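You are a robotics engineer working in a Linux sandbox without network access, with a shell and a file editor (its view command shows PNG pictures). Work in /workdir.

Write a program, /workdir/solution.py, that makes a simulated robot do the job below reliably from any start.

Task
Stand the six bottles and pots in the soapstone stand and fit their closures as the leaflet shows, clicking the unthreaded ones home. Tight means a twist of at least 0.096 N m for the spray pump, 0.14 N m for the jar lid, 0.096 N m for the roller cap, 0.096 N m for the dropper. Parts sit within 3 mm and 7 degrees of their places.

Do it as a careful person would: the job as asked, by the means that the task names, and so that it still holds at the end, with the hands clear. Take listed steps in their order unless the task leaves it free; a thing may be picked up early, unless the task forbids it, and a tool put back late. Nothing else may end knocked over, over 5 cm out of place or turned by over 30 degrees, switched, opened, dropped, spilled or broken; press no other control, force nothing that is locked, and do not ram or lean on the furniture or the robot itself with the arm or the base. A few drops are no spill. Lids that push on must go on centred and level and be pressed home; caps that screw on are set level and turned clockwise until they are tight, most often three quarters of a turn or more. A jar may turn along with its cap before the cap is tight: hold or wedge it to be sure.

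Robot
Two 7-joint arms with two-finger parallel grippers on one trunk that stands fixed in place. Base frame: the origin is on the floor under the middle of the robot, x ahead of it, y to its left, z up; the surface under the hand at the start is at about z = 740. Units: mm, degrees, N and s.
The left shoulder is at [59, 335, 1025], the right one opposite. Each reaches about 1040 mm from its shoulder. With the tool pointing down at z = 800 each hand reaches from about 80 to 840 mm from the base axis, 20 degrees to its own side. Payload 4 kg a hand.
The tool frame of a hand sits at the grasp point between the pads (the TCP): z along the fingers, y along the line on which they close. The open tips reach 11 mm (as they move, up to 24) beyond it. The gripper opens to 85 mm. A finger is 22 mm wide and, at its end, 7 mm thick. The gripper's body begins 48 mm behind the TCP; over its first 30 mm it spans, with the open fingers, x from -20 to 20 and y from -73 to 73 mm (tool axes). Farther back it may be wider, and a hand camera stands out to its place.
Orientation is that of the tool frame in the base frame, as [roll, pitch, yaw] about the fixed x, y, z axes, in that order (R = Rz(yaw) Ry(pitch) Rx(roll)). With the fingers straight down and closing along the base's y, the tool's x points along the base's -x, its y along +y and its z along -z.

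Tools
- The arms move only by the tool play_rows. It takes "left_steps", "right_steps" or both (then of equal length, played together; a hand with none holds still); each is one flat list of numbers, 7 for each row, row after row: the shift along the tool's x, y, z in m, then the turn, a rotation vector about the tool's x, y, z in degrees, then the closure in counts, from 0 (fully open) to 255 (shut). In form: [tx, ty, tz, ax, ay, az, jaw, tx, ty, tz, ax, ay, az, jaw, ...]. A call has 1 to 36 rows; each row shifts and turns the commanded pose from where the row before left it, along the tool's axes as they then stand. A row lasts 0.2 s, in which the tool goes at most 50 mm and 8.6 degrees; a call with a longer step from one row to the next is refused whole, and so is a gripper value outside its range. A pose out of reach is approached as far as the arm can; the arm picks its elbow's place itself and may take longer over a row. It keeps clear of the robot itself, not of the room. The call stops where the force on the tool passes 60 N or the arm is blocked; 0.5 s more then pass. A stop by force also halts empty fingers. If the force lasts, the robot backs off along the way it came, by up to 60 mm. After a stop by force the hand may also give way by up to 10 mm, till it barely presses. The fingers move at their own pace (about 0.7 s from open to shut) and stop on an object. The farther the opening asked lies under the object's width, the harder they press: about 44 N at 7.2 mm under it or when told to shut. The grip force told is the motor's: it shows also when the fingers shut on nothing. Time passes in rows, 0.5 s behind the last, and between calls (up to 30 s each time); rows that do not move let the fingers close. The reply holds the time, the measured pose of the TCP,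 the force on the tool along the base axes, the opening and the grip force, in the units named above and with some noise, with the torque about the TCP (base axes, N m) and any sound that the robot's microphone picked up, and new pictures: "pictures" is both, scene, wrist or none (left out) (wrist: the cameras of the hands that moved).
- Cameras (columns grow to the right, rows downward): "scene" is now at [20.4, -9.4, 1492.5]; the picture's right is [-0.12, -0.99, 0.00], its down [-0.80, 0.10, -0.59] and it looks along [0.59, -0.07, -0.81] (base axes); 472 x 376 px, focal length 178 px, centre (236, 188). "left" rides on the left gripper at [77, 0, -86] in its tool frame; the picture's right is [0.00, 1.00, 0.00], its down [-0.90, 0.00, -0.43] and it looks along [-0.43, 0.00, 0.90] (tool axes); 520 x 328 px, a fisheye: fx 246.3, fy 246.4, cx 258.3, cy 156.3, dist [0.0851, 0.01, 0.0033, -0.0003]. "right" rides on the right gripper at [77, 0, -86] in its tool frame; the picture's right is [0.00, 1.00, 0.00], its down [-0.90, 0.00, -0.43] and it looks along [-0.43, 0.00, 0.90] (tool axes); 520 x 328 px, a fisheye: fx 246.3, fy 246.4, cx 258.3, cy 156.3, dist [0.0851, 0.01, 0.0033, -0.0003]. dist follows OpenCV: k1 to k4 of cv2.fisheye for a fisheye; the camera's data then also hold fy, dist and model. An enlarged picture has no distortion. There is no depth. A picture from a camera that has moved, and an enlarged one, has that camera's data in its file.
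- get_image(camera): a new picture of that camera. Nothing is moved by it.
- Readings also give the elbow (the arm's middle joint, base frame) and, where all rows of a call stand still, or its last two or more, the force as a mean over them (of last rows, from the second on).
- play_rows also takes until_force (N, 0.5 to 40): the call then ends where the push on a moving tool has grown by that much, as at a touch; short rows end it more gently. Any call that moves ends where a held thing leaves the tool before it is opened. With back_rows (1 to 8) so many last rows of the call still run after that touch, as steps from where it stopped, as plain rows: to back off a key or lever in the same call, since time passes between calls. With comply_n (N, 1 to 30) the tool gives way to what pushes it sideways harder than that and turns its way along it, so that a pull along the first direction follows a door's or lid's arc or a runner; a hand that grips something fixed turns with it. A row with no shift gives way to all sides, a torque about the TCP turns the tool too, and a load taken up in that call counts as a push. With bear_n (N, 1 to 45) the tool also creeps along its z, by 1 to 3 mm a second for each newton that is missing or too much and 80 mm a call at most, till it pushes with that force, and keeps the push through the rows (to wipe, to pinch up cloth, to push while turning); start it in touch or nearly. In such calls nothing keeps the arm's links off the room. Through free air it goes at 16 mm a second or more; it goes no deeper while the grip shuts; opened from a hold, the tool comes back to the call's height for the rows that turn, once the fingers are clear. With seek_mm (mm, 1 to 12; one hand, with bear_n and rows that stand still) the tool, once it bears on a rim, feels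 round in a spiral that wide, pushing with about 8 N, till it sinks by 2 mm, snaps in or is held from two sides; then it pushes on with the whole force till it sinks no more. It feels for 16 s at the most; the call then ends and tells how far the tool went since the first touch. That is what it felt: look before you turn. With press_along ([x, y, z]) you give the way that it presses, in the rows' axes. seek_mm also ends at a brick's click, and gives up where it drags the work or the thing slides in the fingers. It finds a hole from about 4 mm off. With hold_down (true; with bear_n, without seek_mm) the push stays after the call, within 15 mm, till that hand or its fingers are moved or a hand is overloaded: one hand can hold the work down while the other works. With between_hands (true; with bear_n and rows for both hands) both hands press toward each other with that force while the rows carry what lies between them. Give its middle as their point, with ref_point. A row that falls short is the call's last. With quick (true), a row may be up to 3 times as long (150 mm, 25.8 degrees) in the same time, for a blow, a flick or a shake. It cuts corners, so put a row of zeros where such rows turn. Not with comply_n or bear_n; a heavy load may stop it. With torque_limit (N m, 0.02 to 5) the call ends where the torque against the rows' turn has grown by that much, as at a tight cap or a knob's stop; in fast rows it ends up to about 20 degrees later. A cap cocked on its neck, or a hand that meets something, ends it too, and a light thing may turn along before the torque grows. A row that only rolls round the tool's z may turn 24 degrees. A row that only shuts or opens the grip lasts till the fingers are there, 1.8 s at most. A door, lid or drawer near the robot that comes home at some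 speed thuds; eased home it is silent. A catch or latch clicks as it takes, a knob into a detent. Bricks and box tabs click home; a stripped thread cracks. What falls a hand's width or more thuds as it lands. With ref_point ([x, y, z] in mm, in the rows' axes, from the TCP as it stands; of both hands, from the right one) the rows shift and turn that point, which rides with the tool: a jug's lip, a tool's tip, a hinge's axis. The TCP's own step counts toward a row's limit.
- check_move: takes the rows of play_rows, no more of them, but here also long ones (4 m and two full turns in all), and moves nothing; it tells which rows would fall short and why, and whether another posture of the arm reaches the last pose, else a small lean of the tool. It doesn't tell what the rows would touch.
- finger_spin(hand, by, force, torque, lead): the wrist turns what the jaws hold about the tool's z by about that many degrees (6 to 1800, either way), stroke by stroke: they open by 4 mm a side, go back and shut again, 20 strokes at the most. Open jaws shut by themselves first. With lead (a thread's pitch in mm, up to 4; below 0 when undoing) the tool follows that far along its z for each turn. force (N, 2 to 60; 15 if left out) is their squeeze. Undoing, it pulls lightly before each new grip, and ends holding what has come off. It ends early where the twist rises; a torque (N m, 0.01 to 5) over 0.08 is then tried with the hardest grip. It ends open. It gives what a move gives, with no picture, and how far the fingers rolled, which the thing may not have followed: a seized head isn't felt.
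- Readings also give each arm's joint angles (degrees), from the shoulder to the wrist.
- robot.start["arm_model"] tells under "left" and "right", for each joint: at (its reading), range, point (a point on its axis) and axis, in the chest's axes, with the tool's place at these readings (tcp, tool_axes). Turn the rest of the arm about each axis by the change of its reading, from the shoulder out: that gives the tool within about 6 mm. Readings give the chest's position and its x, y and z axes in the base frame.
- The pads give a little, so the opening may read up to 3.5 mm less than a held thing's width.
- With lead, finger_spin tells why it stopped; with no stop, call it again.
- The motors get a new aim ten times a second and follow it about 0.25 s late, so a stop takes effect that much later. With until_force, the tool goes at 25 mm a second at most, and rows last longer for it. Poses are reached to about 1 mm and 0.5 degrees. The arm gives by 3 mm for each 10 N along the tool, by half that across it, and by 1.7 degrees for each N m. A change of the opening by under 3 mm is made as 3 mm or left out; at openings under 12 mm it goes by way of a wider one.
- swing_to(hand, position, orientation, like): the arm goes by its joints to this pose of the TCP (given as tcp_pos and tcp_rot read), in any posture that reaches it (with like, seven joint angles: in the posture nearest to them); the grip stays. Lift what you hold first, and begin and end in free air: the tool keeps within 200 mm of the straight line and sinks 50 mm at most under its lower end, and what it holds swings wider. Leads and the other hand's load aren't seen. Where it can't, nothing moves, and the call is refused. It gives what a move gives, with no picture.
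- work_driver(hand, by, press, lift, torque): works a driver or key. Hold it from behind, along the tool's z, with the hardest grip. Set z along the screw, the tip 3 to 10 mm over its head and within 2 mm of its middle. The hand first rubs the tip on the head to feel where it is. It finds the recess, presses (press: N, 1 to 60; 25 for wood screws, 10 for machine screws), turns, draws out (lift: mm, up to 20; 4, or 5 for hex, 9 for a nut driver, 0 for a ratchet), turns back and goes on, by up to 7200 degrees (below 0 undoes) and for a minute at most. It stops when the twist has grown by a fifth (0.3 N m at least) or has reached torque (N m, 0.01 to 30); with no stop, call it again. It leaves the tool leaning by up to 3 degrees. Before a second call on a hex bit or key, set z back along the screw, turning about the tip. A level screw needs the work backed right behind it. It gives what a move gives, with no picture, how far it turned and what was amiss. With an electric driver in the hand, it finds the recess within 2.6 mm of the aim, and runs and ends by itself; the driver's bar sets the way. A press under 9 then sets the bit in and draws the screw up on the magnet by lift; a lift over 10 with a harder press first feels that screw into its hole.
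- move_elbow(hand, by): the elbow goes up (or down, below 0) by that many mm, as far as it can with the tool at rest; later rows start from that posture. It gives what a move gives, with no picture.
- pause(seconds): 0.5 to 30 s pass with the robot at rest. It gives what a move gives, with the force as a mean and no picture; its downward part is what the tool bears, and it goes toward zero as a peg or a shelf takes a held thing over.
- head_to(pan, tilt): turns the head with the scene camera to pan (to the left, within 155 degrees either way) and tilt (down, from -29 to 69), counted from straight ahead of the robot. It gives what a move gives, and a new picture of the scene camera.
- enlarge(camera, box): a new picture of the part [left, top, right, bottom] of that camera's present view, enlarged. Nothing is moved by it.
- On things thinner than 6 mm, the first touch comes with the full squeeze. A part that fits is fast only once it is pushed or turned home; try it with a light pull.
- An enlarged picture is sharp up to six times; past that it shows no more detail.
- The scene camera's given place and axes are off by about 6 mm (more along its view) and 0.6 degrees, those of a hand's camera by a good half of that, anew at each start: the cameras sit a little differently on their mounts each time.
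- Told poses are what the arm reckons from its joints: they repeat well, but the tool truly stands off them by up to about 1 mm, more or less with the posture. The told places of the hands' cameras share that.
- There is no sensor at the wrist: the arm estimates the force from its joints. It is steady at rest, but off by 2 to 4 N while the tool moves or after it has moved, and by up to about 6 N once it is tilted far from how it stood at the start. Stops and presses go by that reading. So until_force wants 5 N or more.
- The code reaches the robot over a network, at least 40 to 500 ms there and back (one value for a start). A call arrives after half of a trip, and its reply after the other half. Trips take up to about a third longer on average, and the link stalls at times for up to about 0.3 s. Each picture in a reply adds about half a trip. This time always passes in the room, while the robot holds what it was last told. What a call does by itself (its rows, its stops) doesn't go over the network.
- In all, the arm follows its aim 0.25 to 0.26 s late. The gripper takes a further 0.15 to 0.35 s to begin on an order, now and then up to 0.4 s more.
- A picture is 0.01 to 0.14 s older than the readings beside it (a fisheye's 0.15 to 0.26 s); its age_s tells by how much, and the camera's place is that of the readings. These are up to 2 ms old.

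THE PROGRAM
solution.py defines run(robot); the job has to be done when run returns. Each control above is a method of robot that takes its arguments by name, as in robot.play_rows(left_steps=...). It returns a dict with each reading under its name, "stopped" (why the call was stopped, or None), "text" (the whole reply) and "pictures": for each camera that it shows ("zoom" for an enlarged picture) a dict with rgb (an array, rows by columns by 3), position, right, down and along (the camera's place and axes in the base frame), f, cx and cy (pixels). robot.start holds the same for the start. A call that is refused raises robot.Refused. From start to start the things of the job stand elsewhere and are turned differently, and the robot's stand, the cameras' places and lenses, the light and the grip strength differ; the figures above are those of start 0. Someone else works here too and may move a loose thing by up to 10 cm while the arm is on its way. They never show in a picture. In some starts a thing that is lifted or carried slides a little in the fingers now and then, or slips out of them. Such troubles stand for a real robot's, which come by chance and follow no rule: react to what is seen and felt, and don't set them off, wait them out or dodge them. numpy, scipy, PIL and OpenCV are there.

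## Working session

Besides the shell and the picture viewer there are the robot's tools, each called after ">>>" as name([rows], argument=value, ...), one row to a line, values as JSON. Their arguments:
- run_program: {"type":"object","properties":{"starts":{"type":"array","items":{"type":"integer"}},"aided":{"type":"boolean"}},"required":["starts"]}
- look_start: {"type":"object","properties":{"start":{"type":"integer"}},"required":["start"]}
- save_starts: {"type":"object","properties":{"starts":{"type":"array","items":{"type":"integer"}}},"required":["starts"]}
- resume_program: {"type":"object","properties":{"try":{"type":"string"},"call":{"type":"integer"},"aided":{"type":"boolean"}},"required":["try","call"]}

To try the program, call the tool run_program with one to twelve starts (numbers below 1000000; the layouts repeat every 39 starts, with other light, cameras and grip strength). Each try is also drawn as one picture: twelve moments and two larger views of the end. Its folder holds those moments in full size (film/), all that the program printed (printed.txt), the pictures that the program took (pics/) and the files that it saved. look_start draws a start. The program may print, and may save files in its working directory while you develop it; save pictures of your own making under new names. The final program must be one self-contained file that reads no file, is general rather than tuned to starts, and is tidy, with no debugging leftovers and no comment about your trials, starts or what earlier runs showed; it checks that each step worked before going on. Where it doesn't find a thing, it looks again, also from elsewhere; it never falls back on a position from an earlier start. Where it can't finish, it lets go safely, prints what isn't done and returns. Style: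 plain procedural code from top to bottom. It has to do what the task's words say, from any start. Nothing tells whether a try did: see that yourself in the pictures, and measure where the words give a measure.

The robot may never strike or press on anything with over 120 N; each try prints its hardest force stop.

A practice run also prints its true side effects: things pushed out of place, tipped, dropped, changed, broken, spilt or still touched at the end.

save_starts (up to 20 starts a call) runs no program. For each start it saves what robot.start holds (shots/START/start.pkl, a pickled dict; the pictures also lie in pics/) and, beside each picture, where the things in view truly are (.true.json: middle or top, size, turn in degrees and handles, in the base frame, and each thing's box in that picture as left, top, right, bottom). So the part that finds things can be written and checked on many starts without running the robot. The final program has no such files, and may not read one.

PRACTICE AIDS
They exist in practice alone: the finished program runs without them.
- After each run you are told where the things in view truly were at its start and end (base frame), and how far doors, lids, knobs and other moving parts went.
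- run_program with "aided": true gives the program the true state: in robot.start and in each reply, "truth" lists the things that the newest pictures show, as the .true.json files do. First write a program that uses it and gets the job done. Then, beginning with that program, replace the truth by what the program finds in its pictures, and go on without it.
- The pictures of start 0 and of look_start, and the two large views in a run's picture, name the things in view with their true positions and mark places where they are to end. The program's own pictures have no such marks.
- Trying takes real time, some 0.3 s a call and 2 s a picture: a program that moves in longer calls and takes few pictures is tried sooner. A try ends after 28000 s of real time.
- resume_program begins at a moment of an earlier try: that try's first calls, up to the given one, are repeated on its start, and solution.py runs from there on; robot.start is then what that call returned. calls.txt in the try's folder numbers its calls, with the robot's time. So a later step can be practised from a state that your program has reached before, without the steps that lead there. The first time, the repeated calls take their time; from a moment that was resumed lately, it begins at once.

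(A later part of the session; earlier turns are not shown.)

View /tmp/a.png

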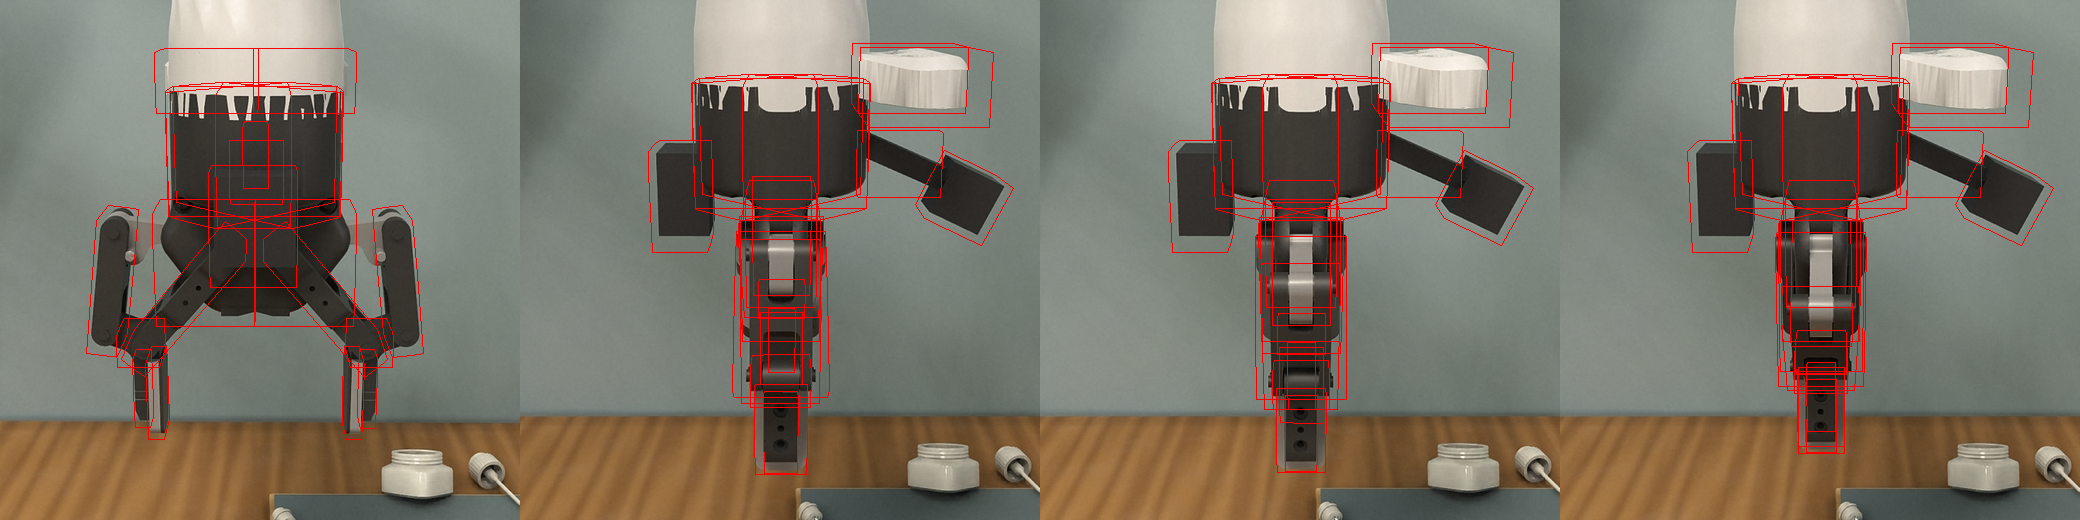

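```bash
cd /workdir && ls && cat src/a_kin.py && cat src/b_shapes.py
```

```text
dev.py
lib0.py
mos.py
pics
runs
shots
solution.py
src
start0
t1.py
t10.py
t2.py
t3.py
t4.py
t5.py
t6.py
t7.py
t8.py
t9.py
tab.py
x1.py
x2.py
xlib.py
import cv2
import numpy as np
from scipy import ndimage, optimize
from scipy.spatial.transform import Rotation

HANDS = ("left", "right")
UP = np.array([0.0, 0.0, 1.0])
NOW = {}
ARMS = {}


def unit(v):
    v = np.asarray(v, float)
    return v / np.maximum(np.linalg.norm(v, axis=-1, keepdims=True), 1e-12)


def turn(vector):
    """Rotation matrix of a rotation vector in degrees."""
    return Rotation.from_rotvec(np.asarray(vector, float), degrees=True).as_matrix()


def frame(rotation, position):
    pose = np.eye(4)
    pose[:3, :3] = rotation
    pose[:3, 3] = position
    return pose


def shifted(pose, shift):
    return frame(pose[:3, :3], pose[:3, 3] + shift)


def placed(pose, points):
    return np.asarray(points, float) @ pose[:3, :3].T + pose[:3, 3]


def inverse(pose):
    return frame(pose[:3, :3].T, -pose[:3, :3].T @ pose[:3, 3])


def angle_between(a, b):
    return float(np.degrees(np.arccos(np.clip(unit(a) @ unit(b), -1, 1))))


def turn_between(a, b):
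    return Rotation.from_matrix(a[:3, :3].T @ b[:3, :3]).as_rotvec(degrees=True)


def hand_down(yaw, lean=0.0):
    """Fingers down, camera toward the heading yaw; a positive lean raises the camera's side."""
    return turn([0, 0, yaw]) @ turn([0, -lean, 0]) @ np.diag([1.0, -1.0, -1.0])


def learn_arms(start):
    chest = np.array(start["chest position"], float)
    axes = np.array(start["chest axes"], float)
    for hand in HANDS:
        model = start["arm_model"][hand]
        ARMS[hand] = {"at": np.array(model["at"], float), "range": np.array(model["range"], float),
                      "point": np.array(model["point"]) @ axes + chest,
                      "axis": unit(np.array(model["axis"]) @ axes),
                      "tcp": np.array(model["tcp"]) @ axes + chest,
                      "tool": (np.array(model["tool_axes"]) @ axes).T}


def forward(hand, joints):
    """Joint points, joint axes, TCP and tool axes for a batch of joint readings."""
    arm = ARMS[hand]
    count = len(joints)
    rotation = np.tile(np.eye(3), (count, 1, 1))
    shift = np.zeros((count, 3))
    points, axes = np.zeros((count, 7, 3)), np.zeros((count, 7, 3))
    change = np.radians(joints - arm["at"])
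    for i in range(7):
        x, y, z = arm["axis"][i]
        cross = np.array([[0, -z, y], [z, 0, -x], [-y, x, 0]])
        points[:, i] = rotation @ arm["point"][i] + shift
        axes[:, i] = rotation @ arm["axis"][i]
        angle = change[:, i, None, None]
        rotation = rotation @ (np.eye(3) + np.sin(angle) * cross + (1 - np.cos(angle)) * (cross @ cross))
        shift = points[:, i] - rotation @ arm["point"][i]
    return points, axes, rotation @ arm["tcp"] + shift, rotation @ arm["tool"]


def solve_joints(hand, poses, joints, rounds=12, free=np.ones(7)):
    """Least-change joint angles for a batch of tool poses, and what each misses by."""
    joints = np.array(joints, float)
    for _ in range(rounds):
        points, axes, tcp, tool = forward(hand, joints)
        twist = Rotation.from_matrix(poses[:, :3, :3] @ tool.transpose(0, 2, 1)).as_rotvec()
        error = np.concatenate([(poses[:, :3, 3] - tcp) / 300, twist], axis=1)
        miss = 300 * np.linalg.norm(error, axis=1)
        if miss.max() < 0.2:
            break
        jacobian = np.concatenate([np.cross(axes, tcp[:, None] - points) / 300, axes], axis=2) * free[:, None]
        gram = jacobian.transpose(0, 2, 1) @ jacobian + 1e-3 * np.eye(6)
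        step = (jacobian @ np.linalg.solve(gram, error[..., None]))[..., 0]
        joints += np.degrees(step / np.maximum(1, np.abs(step).max(axis=1, keepdims=True) / 0.6))
        joints[:, 3] = np.maximum(joints[:, 3], 3)
    return joints, miss


def postures(hand, poses, swivel=0.0):
    """Elbow-up joint angles for a batch of tool poses, and the degrees left to the nearest joint limit."""
    arm = ARMS[hand]
    poses = np.asarray(poses)
    wrist = poses[:, :3, 3] - poses[:, :3, 2] * np.linalg.norm(arm["tcp"] - arm["point"][5])
    out = wrist - arm["point"][1]
    joints = np.tile([0.0, 40, swivel, 70, 0, 60, 0], (len(poses), 1))
    joints[:, 0] = np.degrees(np.arctan2(out[:, 1], out[:, 0])) * np.sign(arm["axis"][0, 2]) + swivel * 0.7
    tool = forward(hand, joints)[3]
    rest = tool.transpose(0, 2, 1) @ poses[:, :3, :3]
    roll = np.degrees(np.arctan2(rest[:, 1, 0] - rest[:, 0, 1], rest[:, 0, 0] + rest[:, 1, 1]))
    joints[:, 6] = roll * np.sign(arm["axis"][6] @ arm["tool"][:, 2])
    joints, miss = solve_joints(hand, poses, joints, 16, np.array([1.0, 1, 0, 1, 1, 1, 1]))
    joints = (joints + 180) % 360 - 180
    return joints, np.where(miss < 1, joint_room(hand, joints), -1)


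def joint_room(hand, joints):
    limits = ARMS[hand]["range"].copy()
    limits[5, 0] = 8
    limits[3, 0] = 8
    return np.minimum(joints - limits[:, 0], limits[:, 1] - joints).min(axis=1)


def bottle(half, corner, shoulder, neck, height):
    """Outline of a square bottle as rings (height, half width, corner radius)."""
    return [(0, half - 2, corner - 1), (2, half, corner), (shoulder - 4, half, corner),
            (shoulder - 1.2, half - 1.6, corner), (shoulder, neck, neck), (height, neck, neck)]


def lathed(*profile):
    """Outline of a round thing from (height, radius) pairs."""
    return [(z, r, r) for z, r in profile]


PARTS = {
    "almond oil bottle": dict(rings=bottle(16, 5.5, 54, 8.6, 68), mouth=(68, 6.3)),
    "roller bottle": dict(rings=bottle(13, 4.5, 59, 8.1, 72), mouth=(72, 6.2)),
    "rose water bottle": dict(rings=bottle(18, 6, 72, 8.6, 86), mouth=(86, 6.3)),
    "powder shaker": dict(rings=bottle(21, 7.5, 50, 16.7, 62), mouth=(62, 14.6)),
    "kohl pot": dict(rings=bottle(15, 5, 32, 7.7, 40), mouth=(40, 5)),
    "cream jar": dict(rings=bottle(24, 8.5, 23, 21.2, 34), mouth=(34, 18.5)),
    "spray pump": dict(rings=lathed((0, 1.5), (54, 1.5), (59, 4.3), (62, 4.3), (62, 13), (77.3, 13), (79.5, 11),
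                                    (79.5, 10), (85, 10), (86, 9), (86, 2), (94, 2))),
    "spray nozzle": dict(rings=lathed((0, 7.5), (12.5, 7.5), (14, 6.2)), mouth=(0, 3)),
    "spray cap": dict(rings=lathed((0, 13), (24, 13), (26, 11.3)), mouth=(0, 11)),
    "roller ball insert": dict(rings=lathed((0, 4.3), (1.5, 5.7), (7, 5.7), (7, 8.5), (9.5, 8.5), (9.5, 7.25),
                                            (16.5, 7.25), (18.3, 5.5), (18.3, 4.2), (20, 3), (21, 0.8))),
    "roller cap": dict(rings=lathed((0, 11.8), (28.3, 11.8), (30, 10.3)), mouth=(0, 10)),
    "dropper": dict(rings=lathed((0, 1.5), (10, 3.2), (46, 3.2), (46, 12.4), (62, 12.4), (64, 10.5), (64, 8),
                                 (66, 8), (68, 6.3), (82, 7), (88.5, 5), (90, 3))),
    "inner disc": dict(rings=lathed((0, 17), (3, 18), (3, 20.5), (5, 20.5), (5, 5.8), (13, 5.8), (14, 5))),
    "jar lid": dict(rings=lathed((0, 25), (22, 25), (24, 23.3)), mouth=(0, 22.5)),
    "kohl stick": dict(rings=lathed((0, 1.1), (2, 1.5), (20, 1.5), (24, 3.6), (28, 3.6), (28, 7.2), (41, 7.2),
                                    (44.5, 4), (49.5, 5), (55, 0.3))),
    "sifter": dict(rings=lathed((0, 13), (1.5, 14), (6, 14), (6, 17), (13, 17), (14, 16.2))),
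    "shaker cap": dict(rings=lathed((0, 21), (20, 21), (22, 19.4)), mouth=(0, 18)),
}


def prism(pose, half_x, half_y, low, high, corner=0.0):
    """A rounded box along a pose's z, as one row: axes, centre, half sizes, corner radius."""
    centre = placed(pose, [0, 0, (low + high) / 2])
    return np.r_[pose[:3, :3].ravel(), centre, half_x, half_y, (high - low) / 2, corner]


def prism_distance(points, prisms):
    """Signed distances of points (..., n, 3) from prisms (..., 16)."""
    axes = prisms[..., :9].reshape(prisms.shape[:-1] + (3, 3))
    local = np.abs((points - prisms[..., None, 9:12]) @ axes) - prisms[..., None, 12:15]
    corner = prisms[..., None, 15]
    x, y, z = local[..., 0] + corner, local[..., 1] + corner, local[..., 2]
    side = np.hypot(np.maximum(x, 0), np.maximum(y, 0)) + np.minimum(np.maximum(x, y), 0) - corner
    return np.hypot(np.maximum(side, 0), np.maximum(z, 0)) + np.minimum(np.maximum(side, z), 0)


def part_prisms(name, pose):
    stack = []
    rings = PARTS[name]["rings"]
    for below, above in zip(rings[:-1], rings[1:]):
        _, half, corner = max(below, above, key=lambda ring: ring[1])
        if above[0] - below[0] < 0.1:
            continue
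        if stack and abs(stack[-1][2] - half) < 1.7:
            stack[-1][1:] = [above[0], *max(stack[-1][2:], [half, corner])]
        else:
            stack.append([below[0], above[0], half, corner])
    return [prism(pose, half, half, low, high, corner) for low, high, half, corner in stack]


def ring_points(rings):
    """Points round each ring, the outward directions there and the length that each point stands for."""
    rings = np.array(rings, float)
    flat, corner = (rings[:, 1] - rings[:, 2])[:, None, None], rings[:, 2, None, None]
    square = flat.max() > 0
    bends = np.radians(np.linspace(0, 90, 6) if square else np.arange(0, 90, 7.5))
    outward, offsets = np.c_[np.cos(bends), np.sin(bends)], np.ones((len(bends), 2))
    if square:
        outward = np.r_[outward, np.tile([0, 1], (6, 1))]
        offsets = np.r_[offsets, np.c_[np.linspace(1, -1, 8)[1:-1], np.ones(6)]]
    quarters = [turn([0, 0, 90 * k])[:2, :2].T for k in range(4)]
    outward, offsets = (np.concatenate([rows @ quarter for quarter in quarters]) for rows in (outward, offsets))
    level = np.broadcast_to(rings[:, 0, None, None], (len(rings), len(outward), 1))
    points = np.concatenate([flat * offsets + corner * outward, level], axis=2)
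    lengths = np.linalg.norm(np.roll(points, 1, axis=1) - np.roll(points, -1, axis=1), axis=2) / 2
    return points, np.c_[outward, np.zeros(len(outward))], lengths


def prepare_shape(shape):
    """Add to a shape the surface points and normals that drawing and fitting it need."""
    rings = np.array(shape["rings"], float)
    points, outward, lengths = ring_points(rings)
    rise = np.diff(points, axis=0)
    sides = unit(outward * rise[..., 2:] - UP * (rise * outward).sum(axis=2, keepdims=True))
    cap = np.broadcast_to(UP, (1,) + outward.shape)
    shape.update(rings=rings, points=points, outward=outward, lengths=lengths, height=rings[-1, 0],
                 normals=np.concatenate([-cap, sides, cap]), radius=rings[:, 1].max(),
                 square=bool((rings[:, 1] > rings[:, 2]).any()))
    levels = np.linspace(0.03, 0.97, 14) * shape["height"]
    inside = np.c_[levels, [np.interp(levels, rings[:, 0], rings[:, k]) for k in (1, 2)][0],
                   np.interp(levels, rings[:, 0], rings[:, 2])]
    shape["skin"] = np.concatenate([points[:, ::4], ring_points(inside)[0][:, ::4]]).reshape(-1, 3)
    return shape


def tip_reach(opening):
    """How far the fingertips stand out beyond the TCP at an opening."""
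    return np.sqrt(57.5 ** 2 - (opening / 2 - 5.7) ** 2) - 33


def box_points(pose, half_x, half_y, low, high):
    steps = np.linspace(-1, 1, 6)
    grid = np.stack(np.meshgrid(steps, steps, steps), axis=-1).reshape(-1, 3)
    shell = grid[np.abs(grid).max(axis=1) == 1]
    return placed(pose, shell * [half_x, half_y, (high - low) / 2] + [0, 0, (low + high) / 2])


def link_box(start, end, half_x, half_y):
    """A finger link between two points (y, z) of the tool frame."""
    run = np.subtract(end, start)
    rotation = turn([np.degrees(np.arctan2(-run[0], run[1])), 0, 0])
    return frame(rotation, [0, *start]), half_x, half_y, -half_y, np.linalg.norm(run) + half_y


def gripper_boxes(opening):
    """The hand in its tool frame as boxes; the first four are the fingers' ends."""
    tip, gap = tip_reach(opening), opening / 2
    swing = np.radians(43) * (1 - opening / 85.3)
    knuckle = np.array([30.6 + 31.8 * np.cos(swing - 0.13), -83.5 + 31.8 * np.sin(swing - 0.13)])
    boxes = []
    for half_x, near, far, low, high in ((11, 0, 7.3, -38, 0), (7, 7, 14, -38, -4), (12, 1, 20, -52, -37)):
        boxes += [(frame(np.eye(3), [0, side * (gap + (near + far) / 2), tip]), half_x, (far - near) / 2, low, high)
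                  for side in (1, -1)]
    for side in (np.array([1, 1]), np.array([-1, 1])):
        boxes.append(link_box(knuckle * side, [gap + 25.5, tip - 51] * side, 15, 7))
        boxes.append(link_box([13.2, -77.5] * side, [gap + 7.5, tip - 44.5] * side, 19.5, 6.5))
        boxes.append((frame(np.eye(3), [0, 22 * side[0], 0]), 16, 22, -98, -47))
    for yaw in (0, 45, 90, 135):
        boxes.append((frame(turn([0, 0, yaw]), [0, 0, 0]), 37, 15, -150, -97))
    boxes.append((frame(np.eye(3), [-44, 0, 0]), 12, 17, -122, -78))
    boxes.append((frame(turn([0, -25.4, 0]), [81, 0, -99]), 14, 14, -14, 14))
    boxes.append((frame(np.eye(3), [52, 0, 0]), 18, 6, -128, -100))
    boxes += [(frame(np.eye(3), [57, y, 0]), 23, 24, -164, -136) for y in (-23, 23)]
    return boxes


def nearest(poses, clusters, prisms, far=30.0):
    """Least distance, up to far, between prisms and each cluster of points carried by each pose."""
    gaps = np.full((len(poses), len(clusters)), far)
    centres = clusters.mean(axis=1)
    radii = np.linalg.norm(clusters - centres[:, None], axis=2).max(axis=1)
    reach = (np.linalg.norm(centres, axis=1) + radii).max()
    prisms = prisms[prism_distance(poses[:, :3, 3], prisms).min(axis=1) < reach + far]
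    if len(prisms):
        middles = (centres @ poses[:, :3, :3].transpose(0, 2, 1) + poses[:, None, :3, 3]).reshape(-1, 3)
        rough = prism_distance(middles, prisms).reshape(len(prisms), len(poses), -1) - radii
        which, pose, cluster = np.nonzero(rough < far)
        for at in range(0, len(which), 2000):
            w, p, c = which[at:at + 2000], pose[at:at + 2000], cluster[at:at + 2000]
            points = clusters[c] @ poses[p, :3, :3].transpose(0, 2, 1) + poses[p, None, :3, 3]
            np.minimum.at(gaps, (p, c), prism_distance(points, prisms[w]).min(axis=1))
    return gaps


def hand_points(opening):
    return np.array([box_points(*box) for box in gripper_boxes(opening)])


def arm_balls(hand, joints):
    """Centres of a chain of balls that fills the arm from the shoulder to the gripper."""
    points = forward(hand, np.asarray(joints, float))[0]
    corners = points[:, [1, 3, 5, 6]]
    return np.concatenate([corners[:, i, None] + np.linspace(0, 1, count)[:, None] *
                           (corners[:, i + 1] - corners[:, i])[:, None] for i, count in enumerate((9, 9, 6))], axis=1)
```

```bash
cd /workdir && cat xlib.py dev.py t2.py t3.py t5.py tab.py mos.py
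```

```text
import time, pickle
CAM = np.array([77., 0, -86])
JAW = {"left": 0, "right": 0}
def note(r):
    NOW.update({k: v for k, v in r.items() if k != "pictures"})
    return r
def tool_pose(h):
    return frame(Rotation.from_euler("xyz", NOW[h + "_tcp_rot"], degrees=True).as_matrix(), NOW[h + "_tcp_pos"])
def rows_along(poses, jaw, step=45, ang=8):
    rows = []
    for a, b in zip(poses[:-1], poses[1:]):
        tw = turn_between(a, b); sh = b[:3, 3] - a[:3, 3]
        n = int(max(1, np.ceil(np.linalg.norm(sh) / step), np.ceil(np.linalg.norm(tw) / ang)))
        for i in range(n):
            rows.append([*((a[:3, :3] @ turn(tw * i / n)).T @ sh / n / 1000), *(tw / n), jaw])
    return rows
def play(robot, h, rows, **kw):
    for i in range(0, len(rows), 36):
        r = note(robot.play_rows(**{h + "_steps": [float(x) for row in rows[i:i + 36] for x in row]}, **kw))
        if r["stopped"]: print("stopped", r["stopped"]); break
    return r
def line(robot, h, goal, step=45, ang=8, **kw):
    return play(robot, h, rows_along([tool_pose(h), goal], JAW[h], step, ang), **kw)
def jaws(robot, h, c, n=1):
    JAW[h] = c
    return play(robot, h, [[0, 0, 0, 0, 0, 0, c]] * n)
def jmove(robot, h, goal):
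    q0 = np.array(NOW[h + "_joint angles"])
    q1, room = postures(h, [goal])
    if room[0] < 1: print("unreachable", goal[:3, 3], q1); return None
    n = int(np.abs(q1[0] - q0).max() / 6) + 2
    qs = np.linspace(q0, q1[0], n)
    _, _, tcp, R = forward(h, qs)
    poses = [frame(r, p) for r, p in zip(R, tcp)]
    poses[0] = tool_pose(h); poses[-1] = goal
    return play(robot, h, rows_along(poses, JAW[h]))
def view_pose(target, dist, yaw, lean, off=0):
    R = hand_down(yaw, lean)
    along = R @ turn([0, off, 0]) @ np.array([-0.4297, 0, 0.903])
    return frame(R, np.array(target, float) - dist * along - R @ CAM)
LOG = []
def shot(robot, h, half, c=(258, 156), tag=""):
    r = note(robot.enlarge(camera=h, box=[c[0] - half, c[1] - half, c[0] + half, c[1] + half]))
    p = dict(r["pictures"]["zoom"]); p["tag"] = tag; p["hand"] = h
    p["now"] = {k: v for k, v in NOW.items() if k not in ("text", "arm_model")}
    p["tool"] = tool_pose(h)
    LOG.append(p)
    return p
def save_log():
    pickle.dump(LOG, open("log.pkl", "wb"))
import numpy as np, json, cv2, glob, pickle
from PIL import Image
def load(f):
    f=f[:-4] if f.endswith('.png') else f
    p=json.load(open(f+'.json'))
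    for k in('position','right','down','along'): p[k]=np.array(p[k],float)
    p['rgb']=np.array(Image.open(f+'.png').convert('RGB'))
    return p
def truth(s):
    T={}
    for f in glob.glob(f'shots/{s%39}/pics/*.true.json'):
        for t in json.load(open(f))['things']: T[t['name']]=t
    return T
def ray(p,u,v):
    x,y=(u-p['cx'])/p['f'],(v-p['cy'])/p['f']
    if 'dist' in p:
        x,y=cv2.fisheye.undistortPoints(np.array([[[x,y]]]),np.eye(3),np.array(p['dist']))[0,0]
    return x*p['right']+y*p['down']+p['along']
def onz(p,u,v,z):
    d=ray(p,u,v); return p['position']+d*(z-p['position'][2])/d[2]
def proj(p,P):
    P=np.asarray(P,float)-p['position']; z=P@p['along']
    return np.stack([p['cx']+p['f']*(P@p['right'])/z,p['cy']+p['f']*(P@p['down'])/z],-1)
def ortho(p,origin,ex,ey,xr,yr,s=4,grid=10,lab=2,col=(255,255,0),gam=1.0):
    X,Y=np.meshgrid(np.arange(xr[0],xr[1],1/s),np.arange(yr[0],yr[1],1/s))
    uv=proj(p,np.array(origin)+X[...,None]*ex+Y[...,None]*ey)-0.5
    o=cv2.remap(p['rgb'],uv[...,0].astype('f'),uv[...,1].astype('f'),cv2.INTER_CUBIC)
    o=(255*(o/255.)**gam).astype('u1')
    if grid:
      for x in range(-300,300,grid):
        if xr[0]<=x<xr[1]:
            o[::6,int((x-xr[0])*s)]=col
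            if x%(grid*lab)==0: cv2.putText(o,str(x),(int((x-xr[0])*s)+1,10),0,0.35,col)
        if yr[0]<=x<yr[1]:
            o[int((x-yr[0])*s),::6]=col
            if x%(grid*lab)==0: cv2.putText(o,str(x),(0,int((x-yr[0])*s)-1),0,0.35,col)
    return o
def tile(ims,cols,out='/tmp/a.png'):
    w=max(i.shape[1] for i in ims);h=max(i.shape[0] for i in ims)
    M=np.zeros((h*((len(ims)+cols-1)//cols),w*cols,3),'u1')
    for k,i in enumerate(ims): M[h*(k//cols):h*(k//cols)+i.shape[0],w*(k%cols):w*(k%cols)+i.shape[1]]=i
    Image.fromarray(M).save(out)
exec(open('src/a_kin.py').read())
from dev import *
np.set_printoptions(precision=2,suppress=True,linewidth=160)
L=pickle.load(open('runs/006_start0/log.pkl','rb'))
G=[p for p in L if p['tag']=='stand']
def campose(p):
    R=np.stack([p['right'],p['down'],p['along']],1);u,_,vt=np.linalg.svd(R)
    return frame(u@vt,p['position'])
def pr(p,C,P):
    Q=(P-C[:3,3])@C[:3,:3]
    return np.array([p['cx'],p['cy']])+p['f']*Q[:,:2]/Q[:,2:]
g0=np.array([-82,38,37, 0,38,27, 82,38,33, -82,-30,49, 0,-30,31, 82,-30,43.,140])
def model(g):
    P=[];N=[]
    sq=[(*g[3*i:3*i+2],g[3*i+2]/2,g[3*i+2]/2,-1) for i in range(6)]+[(0,0,125,g[18]/2,1)]
    for x,y,a,b,s in sq:
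        t=np.linspace(-.85,.85,8 if s<0 else 20)
        for nx,ny in((1,0),(-1,0),(0,1),(0,-1)):
            P+=[(x+(nx if nx else k)*a,y+(ny if ny else k)*b,0) for k in t];N+=[(nx*s,ny*s,0)]*len(t)
    return np.array(P),np.array(N,float)
def search(p,C,P,N,rng):
    uv=pr(p,C,P);T=np.cross(N,UP);t=unit(pr(p,C,P+T)-uv);n=np.c_[t[:,1],-t[:,0]];n*=np.sign(((pr(p,C,P+N)-uv)*n).sum(1))[:,None]
    s=np.arange(-rng,rng+.01,.5)
    im=cv2.GaussianBlur(p['rgb'][...,2].astype('f'),(0,0),.7)
    im=(im/255)**GAM
    q=uv[:,None]+s[:,None]*n[:,None]-.5
    pf=cv2.remap(im,q[...,0].astype('f'),q[...,1].astype('f'),cv2.INTER_CUBIC)
    d=pf[:,:-2]-pf[:,2:];k=d[:,1:-1].argmax(1)+1;i=np.arange(len(k))
    a,b,c=d[i,k-1],d[i,k],d[i,k+1]
    o=s[k+1]+.5*.5*(a-c)/(a-2*b+c-1e-9)
    return uv+o[:,None]*n,n,(b>.03)&(np.abs(uv-260).max(1)<250)
import sys
GAM=float(sys.argv[1])
S0=frame(turn([0,0,-3]),[531,-63,763])
def d6(x): return frame(turn(x[3:]),x[:3])
res=[];obs=[]
for p in G:
    C=campose(p);x=np.zeros(6);P,N=model(g0)
    for rng in(12,4,2.5):
        S=S0@d6(x);m,n,ok=search(p,C,placed(S,P),N@S[:3,:3].T,rng)
        r=optimize.least_squares(lambda x:(((pr(p,C,placed(S0@d6(x),P))-m)*n).sum(1))[ok],x,loss='cauchy',f_scale=.3);x=r.x
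    res.append(x);obs.append((m,n,ok))
def f(v):
    P,_=model(v[:19])
    return np.concatenate([(((pr(p,campose(p),placed(S0@d6(v[19+6*i:25+6*i]),P))-o[0])*o[1]).sum(1))[o[2]] for i,(p,o) in enumerate(zip(G,obs))])
r=optimize.least_squares(f,np.r_[g0,np.ravel(res)],loss='cauchy',f_scale=.3,max_nfev=6)
print(r.x[:18].reshape(6,3),r.x[18],np.median(np.abs(r.fun)))
X=r.x[19:].reshape(-1,6)
P,_=model(r.x[:19])
for h in HANDS:
    I=[i for i,p in enumerate(G) if p['hand']==h]
    def f(v):
        S=S0@d6([v[6],v[7],v[8],0,0,v[9]])
        return np.concatenate([(((pr(G[i],campose(G[i])@d6(v[:6]),placed(S,P))-obs[i][0])*obs[i][1]).sum(1))[obs[i][2]] for i in I])
    v=optimize.least_squares(f,np.zeros(10),loss='soft_l1').x
    print(h,v)
    S=S0@d6([v[6],v[7],v[8],0,0,v[9]])
    for i in I:
        C=campose(G[i]);Si=C@d6(v[:6])@inverse(C)@S0@d6(X[i])
        print('  ',Si[:3,3]-S[:3,3],turn_between(S,Si),np.array(G[i]['now'][h+'_joint angles']).round())
import sys
src=open('t2.py').read().split('import sys')[0].replace('006_start0',sys.argv[1])
exec(src)
GAM=1
st=int(sys.argv[1].split('start')[1]);T=truth(st)['soapstone stand']
learn_arms(pickle.load(open('shots/0/start.pkl','rb')))
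g0=np.array([-82,38,37, 0,38,27, 82,38,33, -82,-30,49, 0,-30,31, 82,-30,43.,140])
S0=frame(turn([0,0,T['yaw']]),[*T['centre'][:2],763])
def d6(x): return frame(turn(x[3:]),x[:3])
P,N=model(g0);P=P[:192];N=N[:192]
obs=[];X=[]
for p in G:
    C=campose(p);x=np.zeros(6)
    for rng in(12,4,2.5):
        S=S0@d6(x);m,n,ok=search(p,C,placed(S,P),N@S[:3,:3].T,rng)
        r=optimize.least_squares(lambda x:(((pr(p,C,placed(S0@d6(x),P))-m)*n).sum(1))[ok],x,loss='cauchy',f_scale=.3);x=r.x
    X.append(x);obs.append((m,n,ok))
def corr(h,p,dq):
    q=np.array(p['now'][h+'_joint angles'])
    _,_,t,R=forward(h,np.array([q,q+dq]))
    return frame(R[1],t[1])@inverse(frame(R[0],t[0]))
for h in HANDS:
  I=[i for i,p in enumerate(G) if p['hand']==h]
  if not I: continue
  for w in (1e3,.3):
    def f(v):
        S=S0@d6([v[6],v[7],v[8],0,0,v[9]])
        return np.concatenate([(((pr(G[i],corr(h,G[i],v[10:])@campose(G[i])@d6(v[:6]),placed(S,P))-obs[i][0])*obs[i][1]).sum(1))[obs[i][2]] for i in I]+[v[10:]*w*30])
    r=optimize.least_squares(f,np.zeros(17),loss='soft_l1',f_scale=.2);v=r.x
    print(h,v,np.median(np.abs(r.fun)))
    S=S0@d6([v[6],v[7],v[8],0,0,v[9]])
    E=[]
    for i in I:
        C=campose(G[i]);Si=corr(h,G[i],v[10:])@C@d6(v[:6])@inverse(C)@S0@d6(X[i])
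        E.append(np.r_[Si[:3,3]-S[:3,3],turn_between(S,Si)])
        if w<1 and len(sys.argv)>2: print('  ',E[-1],np.array(G[i]['now'][h+'_joint angles']).round())
    print('   rms',np.sqrt(np.mean(np.square(E),0)))
exec(open('src/a_kin.py').read())
from dev import *
CAL={('14','left'):[-1.52,-0.37,0.7,-0.08,-0.27,0.17],('14','right'):[1.37,-0.41,2.03,0.04,-0.08,-0.18],('22','left'):[0.8,0.34,4.39,0.11,0.13,0.14],('22','right'):[0.26,1.43,3.52,-0.51,-0.04,0.13],('4','left'):[1.96,0.54,-4.13,-0.21,-0.18,-0.05],('4','right'):[-1.87,-3.31,-4.74,-0.27,-0.06,-0.42]}
LL={s:pickle.load(open(f'runs/007_start{s}/log.pkl','rb')) for s in('14','4','22')}
def get(s,i):
    p=dict(LL[s][i]);v=np.array(CAL[s,p['hand']])
    C=frame(np.stack([p['right'],p['down'],p['along']],1),p['position'])@frame(turn(v[3:]),v[:3])
    p['right'],p['down'],p['along'],p['position']=C[:3].T
    return p
def lying(s,i,a,b,za,zb,xr,yr,sc,k=280/520):
    """a,b: pixel (in 280 px tiles) of two axis points"""
    p=get(s,i);A=onz(p,a[0]/k,a[1]/k,za);B=onz(p,b[0]/k,b[1]/k,zb);ex=unit(B-A);ey=unit(np.cross(ex,UP))
    return ortho(p,A,ex,ey,xr,yr,s=sc,grid=5,col=(255,0,0),gam=.7)
def standing(s,i,c,xr,yr,sc):
    p=get(s,i);ex=unit(np.cross(np.array(c)-p['position'],UP))
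    return ortho(p,c,ex,-UP,xr,yr,s=sc,grid=5,col=(255,0,0),gam=.7)
if __name__=='__main__':
  k=256/520
  ims=[lying('22',57,(90,90),(89,174),763,763,(-30,40),(-16,16),12,k),
     lying('4',54,(254,21),(84,22),753,753,(-5,100),(-16,16),8,k),
     lying('4',17,(60,62),(203,195),764,761,(-5,100),(-16,16),8,k),
     lying('14',60,(141,156),(133,92),749.5,746,(-5,30),(-12,12),16,k),
     lying('14',56,(96,128),(182,131),753,753,(-5,35),(-16,16),12,k),
     lying('4',64,(120,171),(126,73),752,752,(-5,35),(-16,16),12,k),
     lying('4',46,(130,243),(148,31),758,758,(-5,100),(-22,22),8),
     lying('4',11,(62,139),(233,148),756,756,(-5,80),(-20,20),9)]
  tile(ims,2)
import json,glob,collections
T=collections.defaultdict(dict)
for s in range(40):
    for f in glob.glob(f'shots/{s}/pics/*.true.json'):
        for t in json.load(open(f))['things']:
            T[t['name']][s]=t
for n,d in T.items():
    print('==',n,len(d),next(iter(d.values()))['size'], set(k for t in d.values() for k in t))
    print('  '+' | '.join(f"{s}:{int(t['centre'][0])},{int(t['centre'][1])},{int(t['centre'][2])} t{t['tilt']} y{int(t['yaw'])}" for s,t in sorted(d.items())))
import sys,glob
from PIL import Image,ImageDraw
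def mos(files,cols,out='/tmp/a.png',size=None,label=True):
    ims=[Image.open(f).convert('RGB') for f in files]
    if size: ims=[i.resize((size,int(size*i.height/i.width)),Image.LANCZOS) for i in ims]
    w=max(i.width for i in ims);h=max(i.height for i in ims)
    rows=(len(ims)+cols-1)//cols
    M=Image.new('RGB',(w*cols,h*rows))
    for k,i in enumerate(ims):
        if label: ImageDraw.Draw(i).text((2,2),files[k].split('/')[-1],fill=(255,255,0))
        M.paste(i,(w*(k%cols),h*(k//cols)))
    M.save(out)
if __name__=='__main__':
    mos(sys.argv[3:],int(sys.argv[1]),size=int(sys.argv[2]) or None)
```

View /workdir/start0/pics/000_scene.png

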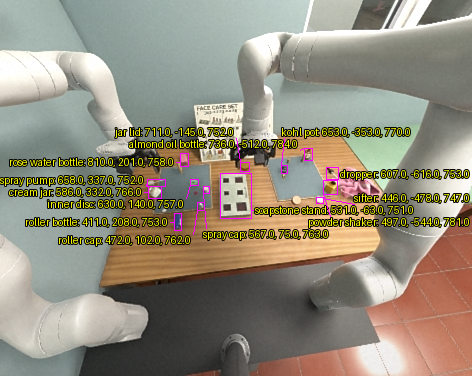

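```bash
cd /workdir && ls runs; ls runs/004_start0/pics | head -80; ls runs/005_start0/pics | head -50; cat x2.py
```

```text
002_start1
004_start0
005_start0
006_start0
007_start14
007_start22
007_start4
000_left.json
000_left.png
000_right.json
000_right.png
000_scene.json
000_scene.png
004_scene.json
004_scene.png
005_zoom.json
005_zoom.png
006_right.json
006_right.png
007_zoom.json
007_zoom.png
008_zoom.json
008_zoom.png
009_zoom.json
009_zoom.png
010_zoom.json
010_zoom.png
011_zoom.json
011_zoom.png
012_zoom.json
012_zoom.png
000_left.json
000_left.png
000_right.json
000_right.png
000_scene.json
000_scene.png
003_zoom.json
003_zoom.png
006_zoom.json
006_zoom.png
009_zoom.json
009_zoom.png
012_zoom.json
012_zoom.png
014_zoom.json
014_zoom.png
def run(robot):
    note(robot.start); learn_arms(robot.start)
    T = {t['name']: t for t in robot.start['truth']}
    c = np.array(T['soapstone stand']['centre']) + [0, 0, 12]
    jmove(robot, 'left', frame(hand_down(60), [380, 330, 1000]))
    for h in ('right', 'left'):
        s = 1 if h == 'right' else -1
        for yaw, lean, d in [(0,25,330),(0,0,330),(0,50,330),(60,10,330),(60,45,330),(120,20,330),(170,0,330),(20,25,250),(-60,10,330),(-120,10,330),(-20,25,420)]:
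            g = view_pose(c, d, yaw*s, lean)
            if jmove(robot, h, g) is None: continue
            note(robot.pause(seconds=0.5))
            shot(robot, h, 110, tag='stand')
        for n, t in T.items():
            if n == 'soapstone stand': continue
            p = np.array(t['centre'])
            if (p[1] < -200) != (h == 'right'): continue
            for yaw, lean in ([(0, 25), (0, 70), (50, 65)] if h == 'left' else [(0, 25), (10, 70), (-50, 65)]):
                if jmove(robot, h, view_pose(p, 250, yaw, lean)) is None: continue
                note(robot.pause(seconds=0.5))
                shot(robot, h, 55 if t['size'][2] > 60 else 40, tag=n)
        if h == 'right':
            for p in ([650, -400, 755], [480, -350, 755]):
                for yaw, lean in [(0, 25), (10, 60), (-50, 60)]:
                    if jmove(robot, h, view_pose(p, 280, yaw, lean)) is None: continue
                    note(robot.pause(seconds=0.5))
                    for cx in (218, 298):
                        for cy in (100, 180): shot(robot, h, 45, (cx, cy), tag='area')
            jmove(robot, h, frame(hand_down(0), [400, -450, 1000]))
    save_log()
```

```bash
cd /workdir && python3 mos.py 3 470 runs/004_start0/pics/005_zoom.png runs/004_start0/pics/007_zoom.png runs/004_start0/pics/008_zoom.png runs/005_start0/pics/003_zoom.png runs/005_start0/pics/006_zoom.png runs/005_start0/pics/009_zoom.png
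```

```text
(no output)
```

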